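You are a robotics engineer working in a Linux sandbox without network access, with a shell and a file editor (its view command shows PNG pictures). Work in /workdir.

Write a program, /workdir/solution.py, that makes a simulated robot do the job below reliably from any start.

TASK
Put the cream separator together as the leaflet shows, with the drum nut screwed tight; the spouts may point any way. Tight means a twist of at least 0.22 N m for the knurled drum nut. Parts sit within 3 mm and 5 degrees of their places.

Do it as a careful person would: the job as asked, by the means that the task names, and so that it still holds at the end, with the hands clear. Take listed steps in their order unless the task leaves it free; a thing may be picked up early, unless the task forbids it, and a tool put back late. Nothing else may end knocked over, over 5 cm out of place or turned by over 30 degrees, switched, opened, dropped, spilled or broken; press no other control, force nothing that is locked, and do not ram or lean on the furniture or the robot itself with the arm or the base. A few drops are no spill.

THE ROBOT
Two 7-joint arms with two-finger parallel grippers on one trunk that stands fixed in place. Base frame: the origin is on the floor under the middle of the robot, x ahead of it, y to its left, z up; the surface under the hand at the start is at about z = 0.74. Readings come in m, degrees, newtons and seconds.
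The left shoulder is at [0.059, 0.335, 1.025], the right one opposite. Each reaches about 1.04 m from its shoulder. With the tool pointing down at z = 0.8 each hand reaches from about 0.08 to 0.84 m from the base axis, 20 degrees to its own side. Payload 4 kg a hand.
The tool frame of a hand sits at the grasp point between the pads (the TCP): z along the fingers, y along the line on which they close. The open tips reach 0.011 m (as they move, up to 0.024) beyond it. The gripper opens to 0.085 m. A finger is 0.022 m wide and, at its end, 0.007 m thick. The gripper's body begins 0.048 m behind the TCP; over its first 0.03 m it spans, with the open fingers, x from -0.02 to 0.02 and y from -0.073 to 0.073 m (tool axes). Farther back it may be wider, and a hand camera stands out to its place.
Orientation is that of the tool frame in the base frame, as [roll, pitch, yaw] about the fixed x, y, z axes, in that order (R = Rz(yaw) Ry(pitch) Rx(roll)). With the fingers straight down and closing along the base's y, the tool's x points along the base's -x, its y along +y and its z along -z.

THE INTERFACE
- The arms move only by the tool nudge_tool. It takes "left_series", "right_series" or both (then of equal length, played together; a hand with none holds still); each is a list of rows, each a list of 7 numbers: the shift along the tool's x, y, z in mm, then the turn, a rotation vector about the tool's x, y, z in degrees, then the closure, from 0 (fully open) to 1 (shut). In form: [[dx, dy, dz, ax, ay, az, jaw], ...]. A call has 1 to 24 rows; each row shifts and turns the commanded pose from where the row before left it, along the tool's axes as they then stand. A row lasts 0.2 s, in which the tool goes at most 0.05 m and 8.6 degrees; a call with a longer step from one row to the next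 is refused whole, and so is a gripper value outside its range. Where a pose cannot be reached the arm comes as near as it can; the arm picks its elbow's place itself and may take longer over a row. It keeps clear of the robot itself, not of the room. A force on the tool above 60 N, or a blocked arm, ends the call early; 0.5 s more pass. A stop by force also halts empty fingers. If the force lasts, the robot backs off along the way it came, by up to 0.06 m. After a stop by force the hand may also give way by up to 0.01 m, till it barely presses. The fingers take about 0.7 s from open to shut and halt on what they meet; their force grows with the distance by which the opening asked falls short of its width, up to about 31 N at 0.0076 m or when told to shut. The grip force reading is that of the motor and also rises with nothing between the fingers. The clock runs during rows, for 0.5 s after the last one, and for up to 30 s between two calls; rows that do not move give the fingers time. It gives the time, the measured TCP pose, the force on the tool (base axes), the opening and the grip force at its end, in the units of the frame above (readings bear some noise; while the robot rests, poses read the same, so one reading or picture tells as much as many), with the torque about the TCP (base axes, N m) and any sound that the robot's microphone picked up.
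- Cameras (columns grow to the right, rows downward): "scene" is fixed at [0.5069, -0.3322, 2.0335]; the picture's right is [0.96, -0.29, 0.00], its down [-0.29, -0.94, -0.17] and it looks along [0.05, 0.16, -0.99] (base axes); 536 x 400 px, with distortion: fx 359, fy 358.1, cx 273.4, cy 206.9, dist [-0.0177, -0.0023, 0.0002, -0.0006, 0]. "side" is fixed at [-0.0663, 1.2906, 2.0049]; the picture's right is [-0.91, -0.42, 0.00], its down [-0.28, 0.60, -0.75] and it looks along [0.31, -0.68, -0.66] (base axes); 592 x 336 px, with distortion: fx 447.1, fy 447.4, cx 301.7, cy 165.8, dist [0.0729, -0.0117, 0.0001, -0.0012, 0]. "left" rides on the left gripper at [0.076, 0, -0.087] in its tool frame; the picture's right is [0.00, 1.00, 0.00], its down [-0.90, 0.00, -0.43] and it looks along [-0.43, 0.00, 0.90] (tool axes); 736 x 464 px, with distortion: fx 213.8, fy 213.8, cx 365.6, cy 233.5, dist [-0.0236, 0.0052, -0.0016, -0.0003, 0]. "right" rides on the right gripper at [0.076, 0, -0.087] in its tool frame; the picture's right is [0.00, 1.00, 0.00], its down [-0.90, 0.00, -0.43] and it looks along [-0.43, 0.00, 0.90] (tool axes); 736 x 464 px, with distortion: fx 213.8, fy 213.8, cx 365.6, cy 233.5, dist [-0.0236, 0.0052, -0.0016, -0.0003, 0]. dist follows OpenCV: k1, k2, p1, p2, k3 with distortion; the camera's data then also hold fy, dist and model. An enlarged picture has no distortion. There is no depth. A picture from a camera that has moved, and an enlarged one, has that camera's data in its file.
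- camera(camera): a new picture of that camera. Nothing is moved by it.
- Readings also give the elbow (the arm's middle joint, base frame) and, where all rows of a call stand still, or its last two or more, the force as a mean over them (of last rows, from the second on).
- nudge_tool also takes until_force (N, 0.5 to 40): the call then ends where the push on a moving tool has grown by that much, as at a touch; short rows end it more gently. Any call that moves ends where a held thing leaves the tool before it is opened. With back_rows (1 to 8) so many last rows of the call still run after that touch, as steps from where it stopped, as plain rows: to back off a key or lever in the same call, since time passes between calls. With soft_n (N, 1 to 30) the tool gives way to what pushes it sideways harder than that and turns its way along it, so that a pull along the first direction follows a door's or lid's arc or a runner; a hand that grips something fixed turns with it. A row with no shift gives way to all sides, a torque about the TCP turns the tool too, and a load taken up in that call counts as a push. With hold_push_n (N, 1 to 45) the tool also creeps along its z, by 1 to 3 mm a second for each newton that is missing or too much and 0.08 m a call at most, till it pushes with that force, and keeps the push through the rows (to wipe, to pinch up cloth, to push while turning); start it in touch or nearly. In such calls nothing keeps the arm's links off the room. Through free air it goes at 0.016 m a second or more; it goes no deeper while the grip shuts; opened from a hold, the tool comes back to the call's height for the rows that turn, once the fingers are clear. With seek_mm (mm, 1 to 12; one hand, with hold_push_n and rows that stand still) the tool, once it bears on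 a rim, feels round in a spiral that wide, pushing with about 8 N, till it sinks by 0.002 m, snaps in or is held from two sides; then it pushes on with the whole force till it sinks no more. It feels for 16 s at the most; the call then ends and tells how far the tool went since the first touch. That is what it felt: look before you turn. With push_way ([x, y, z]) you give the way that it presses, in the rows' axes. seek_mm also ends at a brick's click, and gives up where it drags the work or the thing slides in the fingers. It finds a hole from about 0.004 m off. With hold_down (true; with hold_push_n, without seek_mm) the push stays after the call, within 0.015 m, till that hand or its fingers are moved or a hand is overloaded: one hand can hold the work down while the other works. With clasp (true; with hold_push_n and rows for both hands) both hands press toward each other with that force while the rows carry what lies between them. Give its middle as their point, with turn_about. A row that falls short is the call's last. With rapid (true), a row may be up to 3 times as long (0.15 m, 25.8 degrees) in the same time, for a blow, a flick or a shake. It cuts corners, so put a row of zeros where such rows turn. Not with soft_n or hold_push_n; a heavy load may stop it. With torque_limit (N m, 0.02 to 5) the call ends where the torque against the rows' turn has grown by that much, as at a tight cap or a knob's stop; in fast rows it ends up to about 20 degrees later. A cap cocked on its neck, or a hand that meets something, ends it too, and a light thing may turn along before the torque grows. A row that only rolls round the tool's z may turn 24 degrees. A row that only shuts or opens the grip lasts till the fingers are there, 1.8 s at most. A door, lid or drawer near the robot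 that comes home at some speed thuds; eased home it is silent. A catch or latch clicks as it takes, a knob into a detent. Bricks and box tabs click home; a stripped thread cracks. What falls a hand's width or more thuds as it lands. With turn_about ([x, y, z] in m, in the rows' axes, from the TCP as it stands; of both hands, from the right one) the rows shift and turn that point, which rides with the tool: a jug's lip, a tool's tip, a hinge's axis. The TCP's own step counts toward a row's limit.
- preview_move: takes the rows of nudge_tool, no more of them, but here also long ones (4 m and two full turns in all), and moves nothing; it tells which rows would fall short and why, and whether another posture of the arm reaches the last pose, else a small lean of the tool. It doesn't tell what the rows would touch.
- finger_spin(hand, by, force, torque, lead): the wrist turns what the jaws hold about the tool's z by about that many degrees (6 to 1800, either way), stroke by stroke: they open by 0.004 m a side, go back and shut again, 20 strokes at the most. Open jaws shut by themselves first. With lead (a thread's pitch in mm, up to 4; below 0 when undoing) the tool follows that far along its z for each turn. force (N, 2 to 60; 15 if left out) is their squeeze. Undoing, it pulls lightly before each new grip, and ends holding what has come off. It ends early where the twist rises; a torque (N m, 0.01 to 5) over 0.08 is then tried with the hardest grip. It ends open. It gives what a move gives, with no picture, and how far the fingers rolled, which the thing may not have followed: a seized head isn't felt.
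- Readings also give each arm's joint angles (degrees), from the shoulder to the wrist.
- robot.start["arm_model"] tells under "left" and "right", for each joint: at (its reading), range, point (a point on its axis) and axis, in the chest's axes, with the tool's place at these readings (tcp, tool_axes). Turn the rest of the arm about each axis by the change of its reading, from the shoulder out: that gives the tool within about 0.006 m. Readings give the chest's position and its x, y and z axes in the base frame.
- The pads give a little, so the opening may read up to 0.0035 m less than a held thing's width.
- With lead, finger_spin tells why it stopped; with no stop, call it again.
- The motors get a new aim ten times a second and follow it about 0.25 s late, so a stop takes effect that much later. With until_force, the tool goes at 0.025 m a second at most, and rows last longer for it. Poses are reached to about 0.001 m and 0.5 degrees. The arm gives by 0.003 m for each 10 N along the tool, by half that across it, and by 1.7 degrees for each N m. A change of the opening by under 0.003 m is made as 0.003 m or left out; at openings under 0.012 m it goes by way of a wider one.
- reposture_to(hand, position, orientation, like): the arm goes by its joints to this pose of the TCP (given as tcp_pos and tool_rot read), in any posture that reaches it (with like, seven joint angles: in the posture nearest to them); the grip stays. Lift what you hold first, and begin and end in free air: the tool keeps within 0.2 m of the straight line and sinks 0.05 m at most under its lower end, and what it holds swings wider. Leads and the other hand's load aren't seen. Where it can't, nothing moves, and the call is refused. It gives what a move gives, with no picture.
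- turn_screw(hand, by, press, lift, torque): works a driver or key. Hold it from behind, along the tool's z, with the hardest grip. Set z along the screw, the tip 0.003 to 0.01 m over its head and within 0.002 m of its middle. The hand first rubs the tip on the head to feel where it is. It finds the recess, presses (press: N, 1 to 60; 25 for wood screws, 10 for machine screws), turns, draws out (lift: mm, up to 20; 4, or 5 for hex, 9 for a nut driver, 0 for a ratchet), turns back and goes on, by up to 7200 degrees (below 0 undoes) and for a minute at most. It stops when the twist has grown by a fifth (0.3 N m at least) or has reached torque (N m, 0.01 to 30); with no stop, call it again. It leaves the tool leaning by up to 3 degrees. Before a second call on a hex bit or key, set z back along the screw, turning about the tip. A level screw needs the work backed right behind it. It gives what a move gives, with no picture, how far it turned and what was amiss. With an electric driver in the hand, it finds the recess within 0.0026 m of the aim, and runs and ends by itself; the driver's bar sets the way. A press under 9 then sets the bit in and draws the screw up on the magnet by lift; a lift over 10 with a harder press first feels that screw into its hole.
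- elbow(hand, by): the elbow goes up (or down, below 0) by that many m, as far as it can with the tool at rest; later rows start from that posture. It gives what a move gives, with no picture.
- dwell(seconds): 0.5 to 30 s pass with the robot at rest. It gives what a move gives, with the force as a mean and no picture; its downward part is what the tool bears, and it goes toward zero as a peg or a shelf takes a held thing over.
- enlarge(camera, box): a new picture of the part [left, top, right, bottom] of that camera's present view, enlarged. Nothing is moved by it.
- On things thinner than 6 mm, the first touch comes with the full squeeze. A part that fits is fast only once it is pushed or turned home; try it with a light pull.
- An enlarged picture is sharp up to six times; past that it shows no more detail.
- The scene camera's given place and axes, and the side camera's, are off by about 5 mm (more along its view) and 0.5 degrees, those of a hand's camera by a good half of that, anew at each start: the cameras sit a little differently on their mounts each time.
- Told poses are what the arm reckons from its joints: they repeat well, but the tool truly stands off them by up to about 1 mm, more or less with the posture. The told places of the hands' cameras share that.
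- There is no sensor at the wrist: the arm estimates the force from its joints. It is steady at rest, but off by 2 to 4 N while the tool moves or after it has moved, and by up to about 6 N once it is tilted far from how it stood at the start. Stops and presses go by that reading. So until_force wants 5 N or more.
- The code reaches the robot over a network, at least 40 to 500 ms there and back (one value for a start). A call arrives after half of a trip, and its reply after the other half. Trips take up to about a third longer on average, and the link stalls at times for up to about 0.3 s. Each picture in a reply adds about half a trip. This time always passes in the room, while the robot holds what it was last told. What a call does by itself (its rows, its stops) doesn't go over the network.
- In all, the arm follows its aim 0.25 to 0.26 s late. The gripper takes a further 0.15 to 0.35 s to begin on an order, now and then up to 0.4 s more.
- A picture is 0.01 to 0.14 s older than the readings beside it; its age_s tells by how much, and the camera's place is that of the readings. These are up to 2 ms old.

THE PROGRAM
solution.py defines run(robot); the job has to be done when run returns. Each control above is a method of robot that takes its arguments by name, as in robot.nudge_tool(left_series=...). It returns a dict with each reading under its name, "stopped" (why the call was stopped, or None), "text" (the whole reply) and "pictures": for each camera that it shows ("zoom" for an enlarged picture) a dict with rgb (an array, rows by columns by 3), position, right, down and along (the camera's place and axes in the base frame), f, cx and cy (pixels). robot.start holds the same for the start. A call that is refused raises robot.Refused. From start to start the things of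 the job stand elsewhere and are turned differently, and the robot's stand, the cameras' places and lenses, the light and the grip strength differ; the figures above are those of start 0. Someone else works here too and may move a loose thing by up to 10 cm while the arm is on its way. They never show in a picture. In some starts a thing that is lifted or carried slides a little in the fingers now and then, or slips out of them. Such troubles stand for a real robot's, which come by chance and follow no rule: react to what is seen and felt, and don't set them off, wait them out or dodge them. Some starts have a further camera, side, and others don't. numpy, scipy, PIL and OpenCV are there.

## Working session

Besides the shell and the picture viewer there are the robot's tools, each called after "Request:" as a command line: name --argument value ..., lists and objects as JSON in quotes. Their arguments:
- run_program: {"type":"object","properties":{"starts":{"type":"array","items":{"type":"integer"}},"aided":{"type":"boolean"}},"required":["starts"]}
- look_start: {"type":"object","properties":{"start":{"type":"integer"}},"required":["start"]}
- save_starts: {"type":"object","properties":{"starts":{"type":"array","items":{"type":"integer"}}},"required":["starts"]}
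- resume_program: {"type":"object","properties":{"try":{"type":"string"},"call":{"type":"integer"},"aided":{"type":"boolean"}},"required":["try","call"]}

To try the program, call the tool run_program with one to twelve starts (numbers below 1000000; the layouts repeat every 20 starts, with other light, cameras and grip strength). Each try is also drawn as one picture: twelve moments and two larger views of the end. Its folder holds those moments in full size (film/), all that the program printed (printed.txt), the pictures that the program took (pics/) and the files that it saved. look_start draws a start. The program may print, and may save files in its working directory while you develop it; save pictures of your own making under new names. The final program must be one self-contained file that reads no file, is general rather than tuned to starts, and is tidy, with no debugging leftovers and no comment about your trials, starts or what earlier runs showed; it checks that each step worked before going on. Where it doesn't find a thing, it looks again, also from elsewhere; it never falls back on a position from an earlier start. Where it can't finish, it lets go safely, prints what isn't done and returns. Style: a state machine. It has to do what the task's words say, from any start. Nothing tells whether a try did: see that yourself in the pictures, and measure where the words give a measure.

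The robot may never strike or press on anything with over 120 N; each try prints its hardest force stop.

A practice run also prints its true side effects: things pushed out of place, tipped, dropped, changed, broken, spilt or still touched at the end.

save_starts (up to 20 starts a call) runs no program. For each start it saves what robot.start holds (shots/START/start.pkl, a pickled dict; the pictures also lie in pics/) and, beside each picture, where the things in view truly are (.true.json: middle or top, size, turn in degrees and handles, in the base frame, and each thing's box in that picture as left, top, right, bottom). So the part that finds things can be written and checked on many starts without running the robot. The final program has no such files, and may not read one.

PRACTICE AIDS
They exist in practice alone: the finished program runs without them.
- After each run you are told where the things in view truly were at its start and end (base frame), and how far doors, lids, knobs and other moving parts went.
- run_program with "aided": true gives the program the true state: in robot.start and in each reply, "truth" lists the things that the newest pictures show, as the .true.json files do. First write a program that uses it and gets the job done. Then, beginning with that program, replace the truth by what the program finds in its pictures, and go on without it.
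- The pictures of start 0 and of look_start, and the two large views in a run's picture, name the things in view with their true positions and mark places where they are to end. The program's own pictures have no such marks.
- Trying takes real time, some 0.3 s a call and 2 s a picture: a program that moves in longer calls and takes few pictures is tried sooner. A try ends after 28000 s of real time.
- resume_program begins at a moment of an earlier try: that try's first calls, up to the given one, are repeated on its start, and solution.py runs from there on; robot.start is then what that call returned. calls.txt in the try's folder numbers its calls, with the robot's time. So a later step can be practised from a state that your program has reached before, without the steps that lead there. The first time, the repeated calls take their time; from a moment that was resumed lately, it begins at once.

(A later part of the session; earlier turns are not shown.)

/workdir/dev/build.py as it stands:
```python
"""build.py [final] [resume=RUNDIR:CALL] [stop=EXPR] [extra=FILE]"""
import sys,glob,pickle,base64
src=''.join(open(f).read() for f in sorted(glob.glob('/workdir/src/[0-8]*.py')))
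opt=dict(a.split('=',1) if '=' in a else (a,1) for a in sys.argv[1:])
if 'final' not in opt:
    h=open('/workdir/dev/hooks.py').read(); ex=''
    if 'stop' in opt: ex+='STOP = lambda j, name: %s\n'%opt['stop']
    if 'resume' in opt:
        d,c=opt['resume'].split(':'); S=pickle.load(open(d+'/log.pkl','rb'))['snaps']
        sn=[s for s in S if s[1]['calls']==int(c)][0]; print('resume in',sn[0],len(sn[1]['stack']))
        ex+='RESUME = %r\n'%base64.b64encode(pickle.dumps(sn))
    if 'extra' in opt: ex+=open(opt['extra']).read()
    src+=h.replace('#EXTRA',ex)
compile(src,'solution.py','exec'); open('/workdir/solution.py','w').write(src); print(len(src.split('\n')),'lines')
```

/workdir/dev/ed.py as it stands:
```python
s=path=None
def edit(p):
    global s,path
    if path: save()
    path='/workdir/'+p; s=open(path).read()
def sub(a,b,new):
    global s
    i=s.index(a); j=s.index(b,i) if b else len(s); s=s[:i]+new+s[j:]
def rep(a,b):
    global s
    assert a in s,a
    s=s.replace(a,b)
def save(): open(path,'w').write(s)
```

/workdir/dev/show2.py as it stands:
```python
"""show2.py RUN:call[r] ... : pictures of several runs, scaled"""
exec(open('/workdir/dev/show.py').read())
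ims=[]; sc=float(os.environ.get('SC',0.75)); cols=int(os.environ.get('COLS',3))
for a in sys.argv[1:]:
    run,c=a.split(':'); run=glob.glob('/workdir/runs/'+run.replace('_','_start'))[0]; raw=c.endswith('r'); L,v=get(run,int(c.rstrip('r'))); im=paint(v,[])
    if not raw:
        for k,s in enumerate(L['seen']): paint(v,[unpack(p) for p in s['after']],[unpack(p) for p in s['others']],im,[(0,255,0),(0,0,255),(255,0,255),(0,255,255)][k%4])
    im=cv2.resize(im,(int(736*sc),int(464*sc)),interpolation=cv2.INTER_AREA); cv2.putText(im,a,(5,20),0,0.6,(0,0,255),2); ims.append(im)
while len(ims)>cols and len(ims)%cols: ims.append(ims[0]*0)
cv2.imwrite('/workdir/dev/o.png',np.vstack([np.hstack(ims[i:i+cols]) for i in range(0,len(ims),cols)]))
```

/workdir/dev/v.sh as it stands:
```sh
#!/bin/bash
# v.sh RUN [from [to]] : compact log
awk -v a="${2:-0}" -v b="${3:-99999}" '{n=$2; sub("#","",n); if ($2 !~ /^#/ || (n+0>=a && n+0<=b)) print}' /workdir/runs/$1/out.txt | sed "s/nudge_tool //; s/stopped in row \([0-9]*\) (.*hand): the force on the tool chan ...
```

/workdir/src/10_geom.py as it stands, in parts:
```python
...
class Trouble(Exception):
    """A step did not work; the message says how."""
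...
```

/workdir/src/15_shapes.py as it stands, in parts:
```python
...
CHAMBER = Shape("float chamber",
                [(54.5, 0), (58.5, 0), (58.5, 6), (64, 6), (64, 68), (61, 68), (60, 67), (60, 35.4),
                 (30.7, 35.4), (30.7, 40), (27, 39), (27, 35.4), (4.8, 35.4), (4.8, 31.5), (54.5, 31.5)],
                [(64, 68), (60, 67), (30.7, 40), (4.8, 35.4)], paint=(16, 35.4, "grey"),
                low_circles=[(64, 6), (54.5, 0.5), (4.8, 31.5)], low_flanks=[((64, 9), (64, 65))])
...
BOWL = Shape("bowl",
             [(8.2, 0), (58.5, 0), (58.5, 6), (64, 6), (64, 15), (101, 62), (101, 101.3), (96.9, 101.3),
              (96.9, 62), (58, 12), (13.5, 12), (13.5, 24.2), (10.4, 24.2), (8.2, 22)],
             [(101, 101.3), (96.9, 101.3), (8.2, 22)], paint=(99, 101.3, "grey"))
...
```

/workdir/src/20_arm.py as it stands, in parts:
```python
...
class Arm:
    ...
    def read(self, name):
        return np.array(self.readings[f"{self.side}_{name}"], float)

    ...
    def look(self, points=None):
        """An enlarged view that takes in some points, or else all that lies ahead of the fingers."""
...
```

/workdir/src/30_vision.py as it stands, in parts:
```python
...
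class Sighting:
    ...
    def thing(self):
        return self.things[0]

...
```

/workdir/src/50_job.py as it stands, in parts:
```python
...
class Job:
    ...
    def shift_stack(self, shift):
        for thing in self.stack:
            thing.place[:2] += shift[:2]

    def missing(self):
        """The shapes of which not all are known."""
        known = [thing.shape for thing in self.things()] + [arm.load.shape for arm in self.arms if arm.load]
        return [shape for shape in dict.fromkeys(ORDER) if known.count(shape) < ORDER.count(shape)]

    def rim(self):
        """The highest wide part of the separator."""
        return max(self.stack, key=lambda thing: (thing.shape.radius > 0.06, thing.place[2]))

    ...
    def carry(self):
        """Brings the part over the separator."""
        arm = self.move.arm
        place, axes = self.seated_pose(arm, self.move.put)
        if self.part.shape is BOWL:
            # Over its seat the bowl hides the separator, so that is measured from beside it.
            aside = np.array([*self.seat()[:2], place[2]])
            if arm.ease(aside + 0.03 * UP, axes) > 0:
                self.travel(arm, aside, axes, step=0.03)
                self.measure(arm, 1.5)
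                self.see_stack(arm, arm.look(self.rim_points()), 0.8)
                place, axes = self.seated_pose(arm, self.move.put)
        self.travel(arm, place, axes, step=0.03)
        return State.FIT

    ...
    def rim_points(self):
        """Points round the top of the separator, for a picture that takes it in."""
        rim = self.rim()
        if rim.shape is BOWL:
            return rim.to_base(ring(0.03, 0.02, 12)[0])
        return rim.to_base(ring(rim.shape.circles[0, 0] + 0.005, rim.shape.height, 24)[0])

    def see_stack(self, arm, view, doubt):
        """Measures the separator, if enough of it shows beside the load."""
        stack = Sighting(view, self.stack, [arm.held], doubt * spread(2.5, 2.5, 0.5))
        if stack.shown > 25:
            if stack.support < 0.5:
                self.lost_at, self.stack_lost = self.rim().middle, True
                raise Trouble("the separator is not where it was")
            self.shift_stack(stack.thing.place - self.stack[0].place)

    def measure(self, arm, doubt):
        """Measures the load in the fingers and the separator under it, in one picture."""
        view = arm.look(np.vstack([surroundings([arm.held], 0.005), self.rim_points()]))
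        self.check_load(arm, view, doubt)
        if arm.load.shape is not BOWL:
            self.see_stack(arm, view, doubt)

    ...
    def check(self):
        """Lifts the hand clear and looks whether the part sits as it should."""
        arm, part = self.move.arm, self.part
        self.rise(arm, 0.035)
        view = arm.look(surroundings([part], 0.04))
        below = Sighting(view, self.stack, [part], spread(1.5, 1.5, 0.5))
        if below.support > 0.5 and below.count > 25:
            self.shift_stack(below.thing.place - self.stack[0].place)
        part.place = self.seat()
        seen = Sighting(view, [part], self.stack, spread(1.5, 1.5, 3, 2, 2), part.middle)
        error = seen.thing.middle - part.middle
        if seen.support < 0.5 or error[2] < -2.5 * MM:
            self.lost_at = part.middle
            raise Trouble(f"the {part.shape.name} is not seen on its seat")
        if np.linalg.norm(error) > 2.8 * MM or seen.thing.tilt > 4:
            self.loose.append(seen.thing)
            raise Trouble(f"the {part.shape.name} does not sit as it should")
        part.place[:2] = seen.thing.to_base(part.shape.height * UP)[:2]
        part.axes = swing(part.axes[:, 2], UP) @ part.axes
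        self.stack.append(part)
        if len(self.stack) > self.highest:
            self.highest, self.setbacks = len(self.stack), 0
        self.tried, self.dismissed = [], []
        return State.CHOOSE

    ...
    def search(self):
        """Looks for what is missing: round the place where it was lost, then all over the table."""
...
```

```bash
cd /workdir && cat dev/x_truth.py dev/tr.sh; n=$(grep -n "== CHOOSE 16" runs/053_start155/out.txt | head -1 | sed 's/.*#\([0-9]*\).*/\1/'); bash dev/v.sh 053_start155 $n | cut -c1-150 | grep -v "sup 0.00" | tail -92; grep "== CHOOSE 14" runs/053_start155/out.txt
```

```text
_T={}
_WIDE={"separator motor base":0,"white skim spout":30.5,"yellow cream spout":23,"float chamber":0,"orange float":0,"milk hopper":0,"black tap key":0}
def _truth(out):
    tr=out.get("truth") or []
    if isinstance(tr,dict): tr=tr.get("things",list(tr.values()))
    for t in tr:
        if t.get("name") in _WIDE:
            p=np.array(t["centre"])*1e3; a=np.radians(t["yaw"]-90)
            _T[t["name"]]=p-_WIDE[t["name"]]*np.array([np.cos(a),np.sin(a),0])
    m=_T.get("separator motor base")
    if m is not None and len(_J["job"].stack)>=14:
        j=_J["job"]; s=" ".join("%s(%+.1f %+.1f %.0f)"%(k.split()[1],*(p-m)[:2],p[2]) for k,p in _T.items() if np.linalg.norm((p-m)[:2])<12 and "motor" not in k)
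        note("   TRUTH",s,"| motor est-true",j.stack[0].place[:2]*1e3-m[:2])
_ga=_Spy.__getattr__
def _ga2(s,n):
    g=_ga(s,n)
    def h(**k):
        out=g(**k)
        if n=="enlarge":
            try: _truth(out)
            except Exception: note(traceback.format_exc(), str(out.get("truth"))[:600])
        return out
    return h
_Spy.__getattr__=_ga2
_lg=Arm.let_go
def _lg2(self,opening):
    j=_J["job"]
    if len(j.stack)>=14:
        h=self.held; note("   before release: held-seat",(h.place-j.seat())*1e3,"tilt %.1f"%h.tilt,"hand dir",unit((self.place-h.place)[:2])); self.look()
    _lg(self,opening)
    if len(j.stack)>=14: note("   after release"); self.look()
Arm.let_go=_lg2
#!/bin/bash
# tr.sh RUN : true offsets after each check
awk '/TRUTH/{t=$0} /TROUBLE/{print} /before release/{b=$0; sub(/.*before release:/,"",b)} /== CHOOSE|== FINISH/{sub(/.*TRUTH/,"",t); print $4,$5,t,"|",b; b=""}' /workdir/runs/$1/out.txt | sed 's/  */ /g; s/\[ /[/g' | cut -c1-240 | head -${2:-14}
 846.2 #395 . r n=24 p=[739.8 -376.5 1022.9] f=[0.7 0. -2.2] w=4.9 j=[-1 49 7 36 -3 86 -16] 
 846.2 #395 == FIT 16 
 846.2 #396 see float chamber 1 sup 0.86 n 144 [0.75 0.28 0.35 0.84 -0.23 1.03]
 846.2 #396 see cream spout 16 sup 0.64 n 41 [1.71 1.71 0.05 0. 0. 0.]
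 849.9 #397 . r n=6 U8 p=[739.7 -372.3 980.5] f=[0.7 0.2 -1.8] w=4.9 j=[1 49 7 45 -2 77 -16] 
 849.9 #398 see float chamber 1 sup 0.91 n 154 [-0.04 0.08 -0. 0.04 0.12 -0.03]
 849.9 #398 see cream spout 16 sup 0.70 n 39 [-0.05 -0.33 -0.03 0. 0. 0.]
 853.3 #399 . r n=10 U8 p=[740.3 -372.8 968.5] f=[-0.9 0.2 5.5] w=4.9 j=[1 49 7 46 -2 76 -16] 
 855.5 #400 . r n=1 p=[740.2 -372.7 968.6] f=[0.3 0.3 -0.1] w=14.9 j=[1 49 7 46 -2 76 -16] 
 855.5 #400 == CHECK 16 
 856.6 #401 . r n=2 p=[740.1 -372.4 998.1] f=[0.6 -0.1 -0.6] w=14.9 j=[0 49 7 41 -2 81 -16] 
 856.6 #402 see cream spout 16 sup 0.74 n 42 [0.34 0.46 0.04 0. 0. 0.]
 856.6 #402 see float chamber 1 sup 0.89 n 174 [0.17 -0.32 0.2 -0.13 0.05 0.]
 856.6 #402 == CHOOSE 17 
 856.6 #402 == TAKE 17 float at [624.34 -6.69 740.] tilt 0 right cost 0.85 lean 10 take 15 w52 h14 put 5
 862.6 #403 . r n=18 p=[621.4 -8.4 798.4] f=[0. -0.4 -0.9] w=68.3 j=[31 53 -1 71 5 47 -19] 
 862.6 #404 see float 1 sup 0.96 n 68 [1.72 -0.38 1.68 0. 0. 0.]
 866.5 #405 . r n=5 U8 p=[622.7 -5.9 765.6] f=[-0.2 0.8 -0.6] w=68.3 j=[31 56 0 71 5 43 -19] 
 866.5 #406 see float 1 sup 0.87 n 62 [-0.14 -0.25 1.67 0. 0. 0.]
 867.9 #407 . r n=1 p=[623.3 -6.7 766.] f=[-0.3 -0.6 -0.8] w=68.3 j=[31 56 -1 71 4 44 -19] 
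 869.9 #408 . r n=1 p=[623.2 -7. 766.4] f=[1. 0.3 -0.3] w=52.1 j=[31 56 -1 71 4 43 -19] 
 869.9 #408 == LIFT 17 
 871.5 #409 . r n=4 p=[623.8 -6.6 779.5] f=[0.2 0.4 -0.9] w=52.1 j=[30 55 -1 71 4 45 -19] 
 871.5 #409 == CARRY 17 
 876.8 #410 . r n=22 p=[762.2 -316. 1007.4] f=[-0.1 0.2 -0.8] w=52.1 j=[0 54 -1 30 0 87 4] 
 876.8 #410 == FIT 17 
 876.8 #411 see float 1 sup 0.89 n 50 [0.62 0.34 -2.31 -0.08 -0.05 -0.01]
 876.8 #411 see float chamber 17 sup 0.88 n 137 [-0.06 -0.47 0.18 0. 0. 0.]
 880.2 #412 . r n=4 U8 p=[762.2 -316.2 968.2] f=[0. -0.2 -0.5] w=52.1 j=[0 53 -1 38 0 79 4] 
 880.2 #413 see float 1 sup 0.98 n 54 [0.4 -0.07 -0.36 -0.2 0.32 -0.04]
 880.2 #413 see float chamber 17 sup 0.79 n 84 [0.02 0.1 0.15 0. 0. 0.]
 882.3 #414 . r n=3 U8 p=[762.6 -317.4 960.2] f=[-0.9 0.9 -0.1] w=52.1 j=[0 54 -1 38 0 79 4] 
 883.6 #415 . r n=1 p=[762.6 -317.5 960.] f=[-0.1 1.5 -0.7] w=62.4 j=[0 54 -1 38 0 80 4] 
 883.6 #415 == CHECK 17 
 884.9 #416 . r n=2 p=[762.5 -317.1 994.5] f=[-0.6 0.4 0.] w=62.4 j=[0 54 -1 31 0 86 4] 
 884.9 #417 see float chamber 17 sup 0.74 n 122 [0.01 -0.3 0.15 0. 0. 0.]
 884.9 #417 see float 1 sup 0.96 n 68 [-0.23 -0.72 1.37 0.6 -0.74 0.]
 884.9 #417 == CHOOSE 18 
 884.9 #417 == TAKE 18 bowl at [764.92 -646.81 740.] tilt 0 right cost 0.44 lean 20 take -30 w5 h89 put -20
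 891.6 #418 . r n=16 p=[714.9 -729.9 882.6] f=[0.5 1.2 -2.1] w=24.3 j=[-30 58 5 46 -6 56 5] 
 891.6 #419 see bowl 1 sup 0.94 n 142 [0.33 -0.09 0.48 0. 0. 0.]
 895.1 #420 . r n=5 U8 p=[713.2 -729.8 835.8] f=[-0.3 0.2 0.] w=24.3 j=[-30 60 5 50 -6 50 5] 
 895.1 #421 see bowl 1 sup 0.90 n 103 [-0.3 0.1 0.22 0. 0. 0.]
 897.2 #422 . r n=1 p=[713.4 -729. 837.] f=[0.5 2.2 0.5] w=4.9 j=[-31 60 4 50 -7 50 5] 
 897.2 #422 == LIFT 18 
 898.8 #423 . r n=4 p=[712.4 -730.2 846.4] f=[0.4 0.3 -4.4] w=4.3 j=[-30 60 5 49 -6 52 4] 
 898.8 #423 == CARRY 18 
 905.1 #424 . r n=24 p=[376.2 -642.2 977.9] f=[1.3 0.3 -4.] w=4.1 j=[-10 18 21 107 27 51 -4] 
 910.7 #425 . r n=24 p=[704. -396.7 1134.5] f=[-0.1 -0.6 -4.5] w=4.3 j=[5 33 10 50 8 77 -19] 
 912.5 #426 . r n=5 p=[762.7 -317.3 1100.9] f=[-0.1 0.4 -4.7] w=4.9 j=[7 44 7 33 2 83 -22] 
 913.5 #427 . r n=1 p=[765. -317.3 1097.4] f=[-0.2 -0.1 -2.4] w=4.9 j=[6 46 7 32 2 85 -22] 
 913.5 #428 see bowl 1 sup 0.84 n 112 [-0.67 1.81 -0.36 -6.64 0.95 -4.58]
 913.5 #429 see float 18 sup 0.80 n 87 [-0.11 0.17 -0.04 0. 0. 0.]
 916.8 #430 . r n=6 p=[732.6 -409.6 1093.] f=[-0.5 0.9 -3.3] w=4.9 j=[-7 38 3 47 -5 76 -12] 
 916.8 #430 == FIT 18 
 916.8 #431 see bowl 1 sup 0.88 n 114 [0.02 0.05 -0.06 -0.03 0. -0.04]
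 919.5 #432 . r n=4 U8 p=[732.4 -409.7 1067.] f=[-0.9 -0.6 -4.] w=4.9 j=[-8 38 2 53 -6 70 -11] 
 919.5 #433 see bowl 1 sup 0.89 n 119 [0.02 0.04 -0.06 -0.03 0. -0.04]
 923.2 #434 . r n=10 U8 p=[733.1 -408.9 1055.9] f=[-1.2 -0.6 -2.] w=4.3 j=[-7 38 2 54 -6 68 -11] TOUCH10
 924.6 #435 . r n=1 p=[733.2 -408.9 1056.3] f=[-1.9 0.2 -0.8] w=14.9 j=[-7 38 2 54 -6 68 -11] 
 924.6 #435 == CHECK 18 
 925.9 #436 . r n=2 p=[732.5 -409. 1090.5] f=[1. 0.9 -0.9] w=14.9 j=[-7 38 3 48 -6 75 -12] 
 925.9 #437 see bowl 1 sup 0.88 n 127 [0.66 0.61 0.11 0.13 -0. 0.]
 925.9 #437 == CHOOSE 19 
 925.9 #437 == TAKE 19 tap at [621.91 -182.4 752.92] tilt 93 right cost 2.50 lean 45 take -80 w42 h112 put -130
 933.6 #438 . r n=24 p=[521.7 -219.1 895.9] f=[1.8 -0.8 -0.4] w=60.5 j=[36 49 17 70 11 86 -78] 
 936.4 #439 . r n=10 p=[601.2 -63. 801.8] f=[0.8 -0.4 -3.3] w=60.5 j=[51 76 29 38 11 92 -120] 
 936.4 #440 see tap 1 sup 0.86 n 124 [1.73 -0.88 0.52 0. 0. -0.03]
 939.5 #441 . r n=4 U8 p=[602.3 -63.5 765.5] f=[0.3 0.5 -2.2] w=60.5 j=[51 79 29 37 10 90 -121] 
 939.5 #442 see tap 1 sup 0.85 n 121 [-0.06 0. 0.86 0. 0. 0.04]
 942.1 #443 . r n=1 p=[602.6 -63.4 766.1] f=[-0.3 0.8 -2.8] w=44.0 j=[51 79 29 36 10 91 -121] 
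 942.1 #443 == LIFT 19 
 943.6 #444 . r n=4 p=[602.4 -63.8 777.1] f=[0.4 0.6 -3.5] w=44.0 j=[51 78 29 37 10 91 -120] 
 943.6 #444 == CARRY 19 
 949.5 #445 . r n=24 p=[490.6 -197.6 985.5] f=[1.7 0.3 0.3] w=44.0 j=[15 35 20 77 -28 92 -105] 
 955.2 #446 . r n=24 p=[783. -319.9 1226.6] f=[-1.6 1. -1.2] w=44.0 j=[-10 37 15 43 -55 76 -100] 
 957.3 #447 . r n=6 p=[752. -329.8 1132.7] f=[-1.9 1. -0.2] w=44.0 j=[-12 38 14 56 -56 76 -99] 
 957.3 #447 == FIT 19 
 957.3 #448 see tap 1 sup 0.85 n 112 [0.13 0.43 1.21 -0.17 0.36 -0.52]
 957.3 #448 see bowl 19 sup 0.77 n 122 [-0.94 0.41 -0.16 0. 0. 0.]
 959.9 #449 . r n=4 U8 p=[751.7 -331.2 1109.7] f=[-0.9 0.8 1.] w=44.0 j=[-12 38 13 60 -57 73 -95] 
 959.9 #450 see tap 1 sup 0.84 n 111 [0.06 0.04 -0.11 0.05 -0.04 0.04]
 959.9 #450 see bowl 19 sup 0.82 n 125 [-0.06 -0.25 -0.12 0. 0. 0.]
 963.7 #451 . r n=11 U8 p=[751.6 -331.5 1086.1] f=[-1.1 -0.5 3.3] w=44.0 j=[-12 39 12 63 -58 71 -93] 
 965.0 #452 . r n=1 p=[751.7 -331.6 1083.1] f=[-1. 2. -0.2] w=52.9 j=[-12 39 12 63 -58 71 -92] 
 965.0 #452 == CHECK 19 
 966.2 #453 . r n=2 p=[751.5 -331.3 1118.4] f=[-1.4 0.5 0.3] w=52.9 j=[-12 38 13 58 -56 74 -97] 
 966.2 #454 see bowl 19 sup 0.74 n 91 [-0.3 -0.41 0.04 0. 0. 0.]
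 966.2 #454 see tap 1 sup 0.84 n 113 [-1.42 -1.79 0.15 0.55 -0.45 0.]
 966.2 #454 == CHOOSE 20 
 966.2 #454 == FINISH 20 
 971.9 #455 . r n=21 p=[330.1 -499.5 1130.4] f=[0.2 -0.1 0.4] w=52.9 j=[-20 0 13 91 0 89 3] 
 765.0 #358 == CHOOSE 14 
```

```bash
cd /workdir && bash dev/v.sh 053_start155 358 395 | cut -c1-150 | grep -E "see|==|TOUCH" ; python3 dev/build.py resume=runs/053_start155:358 extra=dev/x_truth.py
```

```text
 765.0 #358 see drum hood 13 sup 0.80 n 183 [0.37 -0.16 0.02 0. 0. 0.]
 765.0 #358 see drum nut 1 sup 0.89 n 54 [-0.38 -0.4 0.28 -0.29 -0.17 0.]
 765.0 #358 == CHOOSE 14 
 765.0 #358 == TAKE 14 skim spout at [317.23 -505.94 740.] tilt 0 right cost 2.22 lean -10 take -49 w5 h29 put -90
 771.7 #360 see skim spout 1 sup 0.98 n 250 [-2.55 -1.87 0.16 0. 0. 0.]
 774.9 #362 see skim spout 1 sup 0.97 n 204 [-0.44 -0.1 0.22 0. 0. 0.]
 776.9 #363 == LIFT 14 
 778.5 #364 == CARRY 14 
 785.9 #366 == FIT 14 
 785.9 #367 see skim spout 1 sup 0.91 n 189 [0.09 1.35 0.05 -0.17 -0.19 0.11]
 785.9 #367 see drum nut 14 sup 0.67 n 73 [-1.08 -0.62 0.63 0. 0. 0.]
 791.4 #369 see skim spout 1 sup 0.96 n 161 [0.01 0.04 -0.11 -0.14 0.03 0.06]
 791.4 #369 see drum nut 14 sup 0.58 n 62 [0.6 1.33 0.05 0. 0. 0.]
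 796.8 #371 == CHECK 14 
 798.0 #373 see drum nut 14 sup 0.68 n 88 [0.02 -0.38 -0.08 0. 0. 0.]
 798.0 #373 see skim spout 1 sup 0.91 n 187 [1.01 -0.34 0.22 0.13 0.19 0.]
 798.0 #373 == CHOOSE 15 
 798.0 #373 == TAKE 15 cream spout at [486.45 -455.45 740.] tilt 0 right cost 0.40 lean 0 take -28 w5 h28 put -65
 802.9 #375 see cream spout 1 sup 0.97 n 167 [-3.05 -0.73 -0.26 0. 0. 0.]
 806.0 #377 see cream spout 1 sup 0.93 n 143 [0.14 -0.08 -0.14 0. 0. 0.]
 808.1 #378 == LIFT 15 
 809.7 #379 == CARRY 15 
 816.9 #381 == FIT 15 
 816.9 #382 see cream spout 1 sup 0.89 n 126 [-0.4 0.46 0.76 -0.19 -0.43 -0.44]
 816.9 #382 see skim spout 15 sup 0.77 n 115 [0.45 -0.29 0.31 0. 0. 0.]
 821.5 #384 see cream spout 1 sup 0.93 n 121 [-0. 0.19 0.05 0.01 0.17 -0.01]
 821.5 #384 see skim spout 15 sup 0.65 n 97 [-0.37 0.13 0.09 0. 0. 0.]
 826.7 #386 == CHECK 15 
 827.9 #388 see skim spout 15 sup 0.71 n 110 [-0.03 0.29 -0.26 0. 0. 0.]
 827.9 #388 see cream spout 1 sup 0.92 n 145 [0.5 -0.07 0.08 -0.02 0.33 0.]
 827.9 #388 == CHOOSE 16 
 827.9 #388 == TAKE 16 float chamber at [537.35 -634.96 740.] tilt 0 right cost 0.25 lean 10 take -25 w5 h61 put -20
 833.8 #390 see float chamber 1 sup 0.94 n 180 [-0.53 0.31 0.05 0. 0. 0.]
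 836.9 #392 see float chamber 1 sup 0.93 n 166 [0.28 -0.33 0.13 0. 0. 0.]
 839.0 #393 == LIFT 16 
 840.6 #394 == CARRY 16 
 846.2 #395 == FIT 16 
resume in CHOOSE 14
2441 lines
```

Request:
resume_program --try "053_start155" --call 358 --aided true

```text
start 155: the program ran to its end; ended at 979 s after 108 calls; force stops 0; side effects: none; picture: runs/054_start155/film.png
truly, at the start (base frame, m): separator motor base middle [0.763, -0.318, 0.796], turned -97.0 degrees; drum base middle [0.28, -0.08, 0.787], turned -78.0 degrees; brass distributor middle [0.417, -0.221, 0.768], turned 85.0 degrees; cone disc middle [0.326, 0.251, 0.771], turned -104.0 degrees; cone disc middle [0.305, 0.166, 0.771], turned -104.0 degrees; cone disc middle [0.284, 0.08, 0.771], turned -104.0 degrees; cone disc middle [0.411, 0.23, 0.771], turned -104.0 degrees; cone disc middle [0.39, 0.145, 0.771], turned -104.0 degrees; cone disc middle [0.369, 0.059, 0.771], turned -104.0 degrees; cone disc middle [0.496, 0.209, 0.771], turned -104.0 degrees; cone disc middle [0.475, 0.124, 0.771], turned -104.0 degrees; blue parting cone middle [0.455, 0.038, 0.776], turned -104.0 degrees; drum hood middle [0.307, -0.192, 0.774], turned -77.0 degrees; white skim spout middle [0.31, -0.537, 0.756], turned -8.0 degrees; yellow cream spout middle [0.506, -0.456, 0.756], turned 88.0 degrees; float chamber middle [0.537, -0.633, 0.774], turned -51.0 degrees
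truly, at the end (base frame, m): separator motor base middle [0.763, -0.318, 0.796], turned -97.0 degrees; drum base middle [0.763, -0.318, 0.875], turned -11.0 degrees; brass distributor middle [0.763, -0.318, 0.869], turned 153.0 degrees; cone disc middle [0.763, -0.318, 0.879], turned -137.0 degrees; cone disc middle [0.763, -0.318, 0.875], turned -143.0 degrees; cone disc middle [0.763, -0.318, 0.867], turned -103.0 degrees; cone disc middle [0.763, -0.319, 0.871], turned -134.0 degrees; cone disc middle [0.763, -0.318, 0.864], turned -135.0 degrees; cone disc middle [0.763, -0.318, 0.856], turned -108.0 degrees; cone disc middle [0.762, -0.318, 0.86], turned -121.0 degrees; cone disc middle [0.762, -0.318, 0.852], turned -121.0 degrees; blue parting cone middle [0.763, -0.318, 0.888], turned -119.0 degrees; drum hood middle [0.763, -0.318, 0.875], turned -54.0 degrees; white skim spout middle [0.741, -0.338, 0.862], turned -49.0 degrees; yellow cream spout middle [0.782, -0.331, 0.888], turned 52.0 degrees; float chamber middle [0.764, -0.317, 0.932], turned -48.0 degrees
stack 20
```

```bash
cd /workdir && grep -E "TRUTH|==|release|see " runs/054_start155/out.txt | sed 's/  */ /g; s/\[ /[/g' | cut -c1-170 | awk '/TRUTH/{t=$0; sub(/.*TRUTH/,"",t); if (t==last) next; last=t} {print}' | grep -vE "== (LIFT|CARRY|CHOOSE)" | head -90
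```

```text
 765.4 #358 == TAKE 14 skim spout at [317.23 -505.94 740. ] tilt 0 right cost 2.22 lean -10 take -49 w5 h29 put -90
 772.0 #360 TRUTH | motor est-true [0.57 -1.26]
 772.0 #360 see skim spout 1 sup 0.98 n 247 [-2.83 -1.95 0.1 0. 0. 0. ]
 775.1 #362 see skim spout 1 sup 0.96 n 201 [0.02 -0.18 0.28 0. 0. 0. ]
 786.8 #366 == FIT 14 
 786.8 #367 TRUTH skim(-3.0 -1.0 971) | motor est-true [0.57 -1.26]
 786.8 #367 see skim spout 1 sup 0.87 n 182 [0.03 1.69 0.05 -0.38 -0.22 0.09]
 786.8 #367 see drum nut 14 sup 0.72 n 76 [-1.29 -0.52 0.56 0. 0. 0. ]
 792.6 #369 TRUTH skim(-1.0 -1.0 873) | motor est-true [-0.73 -1.78]
 792.6 #369 see skim spout 1 sup 0.95 n 160 [0.02 0.1 -0.16 -0.2 0.11 0.09]
 792.6 #369 see drum nut 14 sup 0.59 n 65 [1.01 1.19 0.33 0. 0. 0. ]
 796.0 #370 before release: held-seat [0.48 -0.88 0.44] tilt 0.1 hand dir [-1. -0.04]
 796.0 #371 TRUTH skim(+1.0 +0.0 862) | motor est-true [0.29 -0.59]
 798.3 #372 after release
 798.3 #373 == CHECK 14 
 800.0 #375 see drum nut 14 sup 0.68 n 86 [0.03 -0.23 0.11 0. 0. 0. ]
 800.0 #375 see skim spout 1 sup 0.93 n 187 [1.02 -0.51 0.32 0.14 0.03 0. ]
 800.0 #375 == TAKE 15 cream spout at [486.45 -455.45 740. ] tilt 0 right cost 0.40 lean 0 take -28 w5 h28 put -65
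 804.9 #377 TRUTH skim(+1.0 +0.0 862) | motor est-true [0.32 -0.83]
 804.9 #377 see cream spout 1 sup 0.97 n 167 [-3.15 -0.77 -0.18 0. 0. 0. ]
 808.0 #379 see cream spout 1 sup 0.96 n 146 [-0.1 -0.18 -0.06 0. 0. 0. ]
 820.0 #384 == FIT 15 
 820.0 #385 TRUTH skim(+1.0 +0.0 862) cream(-0.4 +1.8 966) | motor est-true [0.32 -0.83]
 820.0 #385 see cream spout 1 sup 0.91 n 129 [-0.63 0.1 1.11 -0.24 -0.52 -0.67]
 820.0 #385 see skim spout 15 sup 0.78 n 116 [0.19 0.05 0.59 0. 0. 0. ]
 824.5 #387 TRUTH skim(+1.0 +0.0 862) cream(+0.6 -1.2 900) | motor est-true [0.51 -0.78]
 824.5 #387 see cream spout 1 sup 0.92 n 120 [0.01 0.17 0.1 0.04 0.1 -0. ]
 824.5 #387 see skim spout 15 sup 0.71 n 106 [-0.56 -0.44 0.05 0. 0. 0. ]
 828.6 #388 before release: held-seat [0.87 0.09 -0.12] tilt 0.2 hand dir [-0.9 -0.43]
 828.6 #389 TRUTH skim(+1.0 +0.0 862) cream(+0.6 -0.2 888) | motor est-true [-0.04 -1.22]
 830.4 #390 after release
 830.4 #391 == CHECK 15 
 832.1 #393 see skim spout 15 sup 0.74 n 119 [0.25 0.37 -0.07 0. 0. 0. ]
 832.1 #393 see cream spout 1 sup 0.94 n 147 [0.41 -0.31 0.29 0.01 0.09 0. ]
 832.1 #393 == TAKE 16 float chamber at [537.35 -634.96 740. ] tilt 0 right cost 0.25 lean 10 take -25 w5 h61 put -20
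 837.9 #395 TRUTH skim(+1.0 +0.0 862) cream(+0.6 -0.2 888) | motor est-true [0.2 -0.85]
 837.9 #395 see float chamber 1 sup 0.93 n 177 [-0.18 0.38 0.05 0. 0. 0. ]
 841.0 #397 see float chamber 1 sup 0.93 n 166 [-0.19 -0.16 0.13 0. 0. 0. ]
 850.5 #400 == FIT 16 
 850.5 #401 TRUTH skim(+1.0 +0.0 862) cream(+0.6 -0.2 888) chamber(+1.0 +1.0 986) | motor est-true [0.2 -0.85]
 850.5 #401 see float chamber 1 sup 0.89 n 148 [0.61 0.01 0.15 0.91 -0.15 0.84]
 850.5 #401 see cream spout 16 sup 0.56 n 41 [-0.13 -0.18 0.03 0. 0. 0. ]
 854.1 #403 TRUTH skim(+1.0 +0.0 862) cream(+0.6 -0.2 888) chamber(+0.0 +0.0 943) | motor est-true [0.07 -1.02]
 854.1 #403 see float chamber 1 sup 0.91 n 151 [-0.06 0.04 0.21 0.16 0.07 0.01]
 854.1 #403 see cream spout 16 sup 0.70 n 37 [1.47 1.41 -0.04 0. 0. 0. ]
 857.4 #404 before release: held-seat [0.13 -0.51 0.05] tilt 0.2 hand dir [-0.4 -0.92]
 857.4 #405 TRUTH skim(+1.0 +0.0 862) cream(+0.9 +1.2 888) chamber(+1.0 +1.0 932) | motor est-true [1.54 0.39]
 860.0 #406 after release
 860.0 #407 == CHECK 16 
 861.6 #409 see cream spout 16 sup 0.80 n 47 [-0.05 0.33 0.05 0. 0. 0. ]
 861.6 #409 see float chamber 1 sup 0.89 n 175 [-0.08 -0.2 0.07 -0.14 0.03 0. ]
 861.6 #409 == TAKE 17 float at [624.34 -6.69 740. ] tilt 0 right cost 0.80 lean 10 take 15 w52 h14 put 5
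 866.9 #411 TRUTH skim(+1.0 +0.0 862) cream(+0.9 +1.2 888) chamber(+1.0 +1.0 932) | motor est-true [1.49 0.72]
 866.9 #411 see float 1 sup 0.96 n 68 [1.62 -0.36 1.73 0. 0. 0. ]
 870.0 #413 see float 1 sup 0.87 n 62 [-0.22 -0.1 1.78 0. 0. 0. ]
 880.4 #416 == FIT 17 
 880.4 #417 see float 1 sup 0.91 n 50 [0.69 1.07 -2.34 -0.08 0.39 -0.04]
 880.4 #417 see float chamber 17 sup 0.88 n 137 [0.04 -0.39 -0.02 0. 0. 0. ]
 884.6 #419 TRUTH skim(+1.0 +0.0 862) cream(+0.9 +1.2 888) chamber(+1.0 +1.0 932) | motor est-true [1.53 0.33]
 884.6 #419 see float 1 sup 0.93 n 51 [0.42 -0.01 -0.41 -0.08 0.39 -0.02]
 884.6 #419 see float chamber 17 sup 0.79 n 84 [0.03 -0.17 -0.01 0. 0. 0. ]
 886.6 #420 before release: held-seat [-0.11 0.32 2.74] tilt 0.3 hand dir [-0.99 0.11]
 886.6 #421 TRUTH skim(+1.0 +0.0 862) cream(+0.9 +1.2 888) chamber(+1.0 +1.0 932) | motor est-true [1.55 0.16]
 888.5 #422 after release
 888.5 #423 == CHECK 17 
 890.3 #425 see float chamber 17 sup 0.69 n 113 [-0.04 0.3 0.14 0. 0. 0. ]
 890.3 #425 see float 1 sup 0.97 n 69 [-0.54 0.08 1.45 0.42 -0.81 0. ]
 890.3 #425 == TAKE 18 bowl at [764.92 -646.81 740. ] tilt 0 right cost 0.44 lean 20 take -30 w5 h89 put -20
 897.5 #427 TRUTH skim(+1.0 +0.0 862) cream(+0.9 +1.2 888) chamber(+1.0 +1.0 932) | motor est-true [1.51 0.46]
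 897.5 #427 see bowl 1 sup 0.95 n 144 [0.22 -0.03 0.28 0. 0. 0. ]
 900.8 #429 see bowl 1 sup 0.91 n 105 [-0.23 0.39 0.48 0. 0. 0. ]
 917.7 #435 see bowl 1 sup 0.82 n 108 [-0.4 2.09 -0.69 -6.65 1.04 -4.46]
 917.7 #436 see float 18 sup 0.81 n 90 [-0.36 -0.22 -0.1 0. 0. 0. ]
 921.2 #437 == FIT 18 
 921.2 #438 TRUTH skim(+1.0 +0.0 862) cream(+0.9 +1.2 888) chamber(+1.0 +1.0 932) | motor est-true [1.15 0.24]
 921.2 #438 see bowl 1 sup 0.85 n 111 [0.05 0.07 -0.17 -0.1 0.01 -0.1 ]
 923.8 #440 see bowl 1 sup 0.86 n 113 [-0. 0.02 -0.02 -0.04 0.02 -0.04]
 927.1 #441 before release: held-seat [0.66 -0.08 0.6 ] tilt 0.3 hand dir [-0.33 -0.94]
 929.4 #443 after release
 929.4 #444 == CHECK 18 
 931.1 #446 see float 18 sup 0.00 n 0 [0. 0. 0. 0. 0. 0.]
 931.1 #446 see bowl 1 sup 0.87 n 125 [0.53 0.44 0.53 -0.06 0.39 0. ]
 931.1 #446 == TAKE 19 tap at [621.91 -182.4 752.92] tilt 93 right cost 2.50 lean 45 take -80 w42 h112 put -130
 941.7 #449 see tap 1 sup 0.87 n 125 [1.68 -0.73 0.35 0. 0. -0.06]
 945.0 #451 see tap 1 sup 0.85 n 121 [-0.15 -0.05 0.69 0. 0. 0.11]
 962.7 #456 == FIT 19 
 962.7 #457 see tap 1 sup 0.82 n 113 [-0.41 -0.13 1.66 -0.01 0.72 0.04]
 962.7 #457 see bowl 19 sup 0.78 n 123 [-0.57 0.13 -0.17 0. 0. 0. ]
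 965.5 #459 TRUTH skim(+1.0 +0.0 862) cream(+0.9 +1.2 888) chamber(+1.0 +1.0 932) | motor est-true [0.58 0.37]
 965.5 #459 see tap 1 sup 0.84 n 111 [0.21 0.04 -0.07 -0.08 -0.21 -0.11]
```

```bash
cd /workdir && grep -n "class Sighting" -A72 src/30_vision.py; SC=1 COLS=2 python3 dev/show2.py 054_155:401 054_155:403
```

```text
126:class Sighting:
127-    """Things laid onto the edges in a view by one common move.
128-
129-    `things` are the moved ones; `shown` is the number of their edge points that nothing hides,
130-    `count` the number that the picture confirms, `support` their share, and `weakest` that
131-    share among the edges of the direction for which it is least.
132-    """
133-
134-    def __init__(self, view, things, others, doubt, pivot=None, frame=np.eye(3)):
135-        self.view, self.things, self.others = view, list(things), others
136-        self.pivot = things[0].place if pivot is None else pivot
137-        self.doubt, self.frame = doubt, frame
138-        self.support, self.weakest, self.shown, self.count, self.total = 0.0, 0.0, 0, 0, np.zeros(6)
139-        if self.search():
140-            self.settle()
141-
142-    @property
143-    def thing(self):
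144-        return self.things[0]
145-
146-    def shift(self, move):
147-        rotation, self.total = turn(self.frame @ move[3:]), self.total + move
148-        pivot = self.pivot + self.frame @ move[:3]
149-        self.things = [Thing(t.shape, pivot + rotation @ (t.place - self.pivot), rotation @ t.axes)
150-                       for t in self.things]
151-        self.pivot = pivot
152-
153-    def search(self):
154-        """Finds the pose roughly: the best of many random moves breed finer ones."""
155-        starts, ends = self.view.edges(self.things, self.others)
156-        if len(starts) < 8:
157-            return False
158-        keep = slice(None, None, len(starts) // 150 + 1)
159-        starts, normals = starts[keep], self.view.normals(starts, ends)[keep]
160-        probes = self.view.project(displaced(starts, np.diag(self.doubt), self.pivot, self.frame))
161-        probes = ((probes - self.view.project(starts)) * normals).sum(-1)
162-        pixels = np.sqrt((probes ** 2).sum(axis=0).mean())
163-        random, best, scale = np.random.default_rng(0), np.zeros((1, 6)), 1.2
164-        while True:
165-            moves = np.repeat(best, 720 // len(best), axis=0)
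166-            moves = np.vstack([best, moves + random.normal(size=moves.shape) * self.doubt * scale])
167-            blur = np.clip(0.22 * pixels * scale, 0.6, 6.0)
168-            field = sample(cv2.GaussianBlur(self.view.field, (0, 0), blur),
169-                           self.view.project(displaced(starts, moves, self.pivot, self.frame)))
170-            score = (field * doubled(normals)).sum(-1).mean(-1)
171-            score *= 1 - 0.01 * ((moves / (self.doubt + 1e-9)) ** 2).sum(-1)
172-            best = moves[np.argsort(-score)[:24]]
173-            if pixels * scale < 0.8:
174-                self.shift(best[0])
175-                return True
176-            scale *= 0.55
177-
178-    def settle(self):
179-        """Finds the pose finely, by least squares on the nearest edges."""
180-        starts, ends = self.view.edges(self.things, self.others)
181-        if len(starts) < 8:
182-            return
183-        for width in (3.0, 2.0, 1.5, 1.5, 1.5):
184-            normals = self.view.normals(starts, ends)
185-            gaps, clear = self.view.trace(starts, normals)
186-            pixels = self.view.project(starts)
187-            probes = displaced(starts, np.diag(self.doubt) * 0.01, self.pivot, self.frame)
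188-            slopes = 100 * ((self.view.project(probes) - pixels) * normals).sum(-1)
189-            weights = clear * np.maximum(1 - (gaps / width) ** 2, 0) ** 2
190-            step = np.linalg.solve((slopes * weights) @ slopes.T + np.eye(6),
191-                                   slopes @ (weights * gaps) - self.total / (self.doubt + 1e-9))
192-            move = step * self.doubt
193-            starts, ends = (displaced(p, move[None], self.pivot, self.frame)[0] for p in (starts, ends))
194-            self.shift(move)
195-        found = (clear > 0.4) & (abs(gaps) < 1.3)
196-        self.support, self.shown, self.count = float(found.mean()), len(found), int(found.sum())
197-        weights = (normals @ level(np.arange(0.0, 180.0, 15.0))[:, :2].T) ** 4
198-        self.weakest = ((found @ weights + 1) / (weights.sum(axis=0) + 1)).min()
```

View /workdir/dev/o.png

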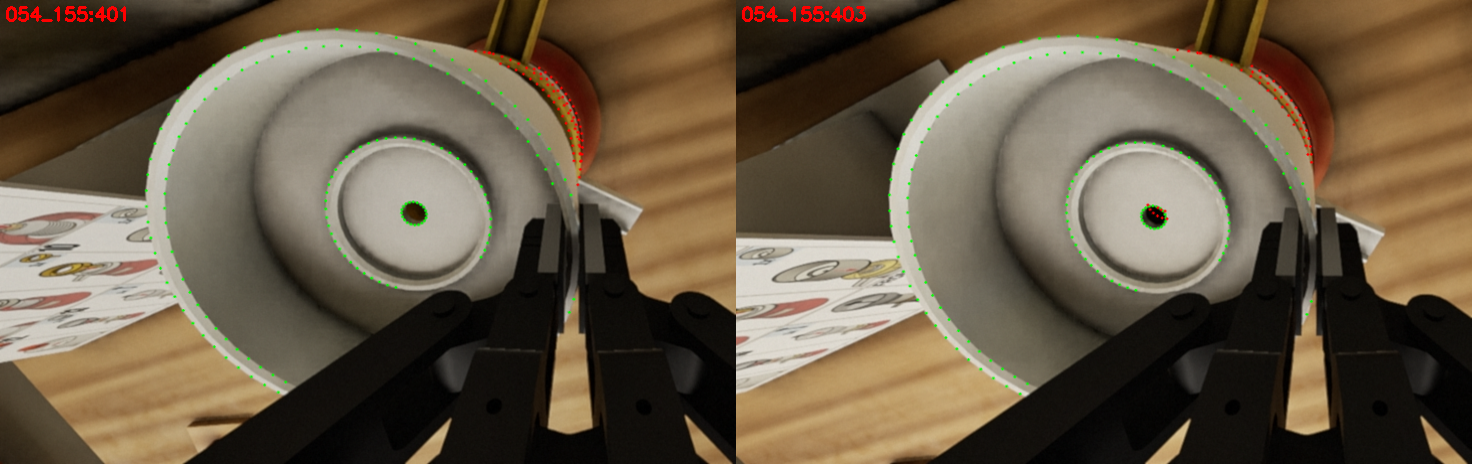

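```bash
cd /workdir && cat > dev/t53.py <<'E'
"""stack measurements in FIT and CHECK: counts and shifts per step"""
import sys,glob,re,collections,numpy as np
D=collections.defaultdict(list)
for f in sorted(sum([glob.glob('/workdir/runs/%s_*/out.txt'%a) for a in sys.argv[1:]],[])):
    st=None
    for l in open(f):
        m=re.search(r'== (\w+) (\d+)',l)
        if m: st=m.group(1); k=int(m.group(2)); i=0; continue
        m=re.search(r'see [a-z ]+ (\d+) sup ([\d.]+) n (\d+) \[(.*)\]',l)
        if m and st in('FIT','CHECK','CARRY') and int(m.group(1))==k and k>1:
            v=np.array(m.group(4).split(),float); i+=1
            if i<3: D[k,st,i].append((int(m.group(3)),float(m.group(2)),np.hypot(*v[:2])))
for key in sorted(D,key=lambda k:(k[0],k[1]=='CHECK',k[1],k[2])):
    if key[0] in (3,4,5,6,7,8,9): continue
    a=np.array(D[key]); print(key,len(a),'n',np.percentile(a[:,0],[0,10,50]).round(),'sup',np.percentile(a[:,1],[0,50]).round(2),'shift',np.percentile(a[:,2],[50,80,95,100]).round(1))
E
python3 dev/t53.py 049 050 053
```

```text
(2, 'FIT', 1) 36 n [135. 154. 170.] sup [0.83 0.92] shift [0.2 0.4 1.  1.8]
(2, 'FIT', 2) 36 n [134. 150. 163.] sup [0.82 0.92] shift [0.2 0.3 0.4 0.5]
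(2, 'CHECK', 1) 36 n [145. 182. 192.] sup [0.71 0.92] shift [0.3 0.4 0.5 0.7]
(10, 'FIT', 1) 36 n [217. 230. 284.] sup [0.71 0.81] shift [0.3 0.6 1.2 2.9]
(10, 'FIT', 2) 36 n [196. 234. 271.] sup [0.68 0.8 ] shift [0.2 0.4 0.5 0.6]
(10, 'CHECK', 1) 36 n [250. 272. 318.] sup [0.6  0.76] shift [0.2 0.3 0.4 0.4]
(11, 'FIT', 1) 36 n [241. 257. 292.] sup [0.68 0.77] shift [0.3 0.4 0.9 1.9]
(11, 'FIT', 2) 36 n [224. 249. 288.] sup [0.62 0.76] shift [0.2 0.3 0.8 1.8]
(11, 'CHECK', 1) 36 n [216. 267. 316.] sup [0.61 0.76] shift [0.2 0.3 0.5 0.6]
(12, 'FIT', 1) 37 n [ 92. 104. 238.] sup [0.58 0.75] shift [0.4 0.6 1.  1. ]
(12, 'FIT', 2) 37 n [ 78.  88. 116.] sup [0.62 0.84] shift [0.2 0.4 0.6 0.8]
(12, 'CHECK', 1) 37 n [125. 144. 163.] sup [0.72 0.88] shift [0.2 0.3 0.4 0.5]
(13, 'FIT', 1) 36 n [151. 158. 180.] sup [0.64 0.88] shift [0.3 0.7 1.6 2.6]
(13, 'FIT', 2) 36 n [145. 154. 168.] sup [0.62 0.86] shift [0.3 0.3 0.7 0.7]
(13, 'CHECK', 1) 36 n [139. 162. 184.] sup [0.67 0.82] shift [0.4 0.5 0.7 1.6]
(14, 'FIT', 1) 36 n [ 73. 111. 146.] sup [0.64 0.78] shift [0.5 1.1 1.5 2.2]
(14, 'FIT', 2) 36 n [62. 72. 89.] sup [0.57 0.68] shift [0.5 0.7 1.4 2.1]
(14, 'CHECK', 1) 36 n [ 83.  88. 110.] sup [0.61 0.74] shift [0.3 0.4 0.6 0.7]
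(15, 'FIT', 1) 36 n [ 72.  83. 117.] sup [0.67 0.82] shift [0.4 0.7 0.9 1.4]
(15, 'FIT', 2) 36 n [ 77.  84. 120.] sup [0.57 0.78] shift [0.5 0.9 1.2 2.9]
(15, 'CHECK', 1) 36 n [ 83. 101. 128.] sup [0.66 0.81] shift [0.4 0.5 0.7 0.7]
(16, 'FIT', 1) 37 n [20. 40. 64.] sup [0.48 0.76] shift [0.5 1.  1.4 2.4]
(16, 'FIT', 2) 36 n [25. 36. 46.] sup [0.59 0.81] shift [0.4 0.8 1.3 2. ]
(16, 'CHECK', 1) 36 n [ 0. 28. 44.] sup [0.  0.7] shift [0.4 1.3 2.  2.1]
(17, 'FIT', 1) 36 n [126. 130. 144.] sup [0.76 0.87] shift [0.3 0.5 0.8 1.3]
(17, 'FIT', 2) 36 n [ 84.  88. 100.] sup [0.73 0.85] shift [0.2 0.3 0.4 0.5]
(17, 'CHECK', 1) 36 n [110. 114. 132.] sup [0.7  0.81] shift [0.3 0.3 0.4 0.5]
(18, 'CARRY', 1) 34 n [ 40.  60. 111.] sup [0.76 0.86] shift [0.3 0.6 1.3 2.5]
(18, 'CHECK', 1) 36 n [0. 0. 0.] sup [0. 0.] shift [0.  0.  0.  1.2]
(19, 'FIT', 1) 35 n [108. 116. 130.] sup [0.74 0.83] shift [1.  1.3 1.7 5.2]
(19, 'FIT', 2) 35 n [ 88. 102. 119.] sup [0.7  0.82] shift [0.2 0.4 0.5 0.7]
(19, 'CHECK', 1) 35 n [ 64.  85. 113.] sup [0.65 0.82] shift [0.3 0.4 0.7 1.4]
```

```bash
cd /workdir && cat runs/05[03]_*/out.txt | grep "see motor" | sed 's/.* n \([0-9]*\) .*/\1/' | sort -n | awk '{a[NR]=$1} END{print NR,a[1],a[int(NR/10)],a[int(NR/2)]}'; cat > /tmp/e.py <<'E'
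exec(open('/workdir/dev/ed.py').read())
edit('src/50_job.py')
rep('''    def missing(self):
''','''    def correct_stack(self, seen):
        """Moves the separator toward where it is seen; the less of it shows, the less that is trusted."""
        self.shift_stack(np.clip(seen.count / 50 - 0.8, 0, 1) * (seen.thing.place - self.stack[0].place))

    def missing(self):
''')
rep('''        if self.part.shape is BOWL:
            # Over its seat the bowl hides the separator, so that is measured from beside it.
''','''        if self.part.shape in (CHAMBER, BOWL):
            # Over their seats these parts hide the separator, so that is measured from beside them.
''')
rep('''                self.measure(arm, 1.5)
                self.see_stack(arm, arm.look(self.rim_points()), 0.8)
''','''                self.measure(arm, 1.5)
                self.see_stack(arm, arm.look(self.rim_points()), 0.8)
''')
rep('''        if stack.shown > 25:
            if stack.support < 0.5:
                self.lost_at, self.stack_lost = self.rim().middle, True
                raise Trouble("the separator is not where it was")
            self.shift_stack(stack.thing.place - self.stack[0].place)
''','''        if stack.shown > 50 and stack.support < 0.5:
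            self.lost_at, self.stack_lost = self.rim().middle, True
            raise Trouble("the separator is not where it was")
        self.correct_stack(stack)
''')
rep('''        if below.support > 0.5 and below.count > 25:
            self.shift_stack(below.thing.place - self.stack[0].place)
''','''        if below.support > 0.5:
            self.correct_stack(below)
''')
save()
E
python3 /tmp/e.py; python3 dev/build.py resume=runs/053_start155:358 extra=dev/x_truth.py
```

```text
115 11 101 111
resume in CHOOSE 14
2444 lines
```

Request:
resume_program --try "053_start155" --call 358 --aided true

```text
start 155: the program ran to its end; ended at 983 s after 110 calls; force stops 0; side effects: none; picture: runs/055_start155/film.png
truly, at the start (base frame, m): separator motor base middle [0.763, -0.318, 0.796], turned -97.0 degrees; drum base middle [0.28, -0.08, 0.787], turned -78.0 degrees; brass distributor middle [0.417, -0.221, 0.768], turned 85.0 degrees; cone disc middle [0.326, 0.251, 0.771], turned -104.0 degrees; cone disc middle [0.305, 0.166, 0.771], turned -104.0 degrees; cone disc middle [0.284, 0.08, 0.771], turned -104.0 degrees; cone disc middle [0.411, 0.23, 0.771], turned -104.0 degrees; cone disc middle [0.39, 0.145, 0.771], turned -104.0 degrees; cone disc middle [0.369, 0.059, 0.771], turned -104.0 degrees; cone disc middle [0.496, 0.209, 0.771], turned -104.0 degrees; cone disc middle [0.475, 0.124, 0.771], turned -104.0 degrees; blue parting cone middle [0.455, 0.038, 0.776], turned -104.0 degrees; drum hood middle [0.307, -0.192, 0.774], turned -77.0 degrees; white skim spout middle [0.31, -0.537, 0.756], turned -8.0 degrees; yellow cream spout middle [0.506, -0.456, 0.756], turned 88.0 degrees; float chamber middle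 [0.537, -0.633, 0.774], turned -51.0 degrees
truly, at the end (base frame, m): separator motor base middle [0.763, -0.318, 0.796], turned -97.0 degrees; drum base middle [0.763, -0.318, 0.875], turned -11.0 degrees; drum hood middle [0.763, -0.318, 0.875], turned -54.0 degrees; white skim spout middle [0.741, -0.338, 0.862], turned -48.0 degrees; yellow cream spout middle [0.781, -0.332, 0.888], turned 52.0 degrees; float chamber middle [0.762, -0.318, 0.932], turned -47.0 degrees; orange float middle [0.762, -0.318, 0.944], turned -41.0 degrees; milk hopper middle [0.763, -0.318, 1.01], turned 21.0 degrees; black tap key middle [0.763, -0.318, 1.028], turned 140.0 degrees; knurled drum nut middle [0.763, -0.318, 0.917], turned 130.0 degrees
stack 20
```

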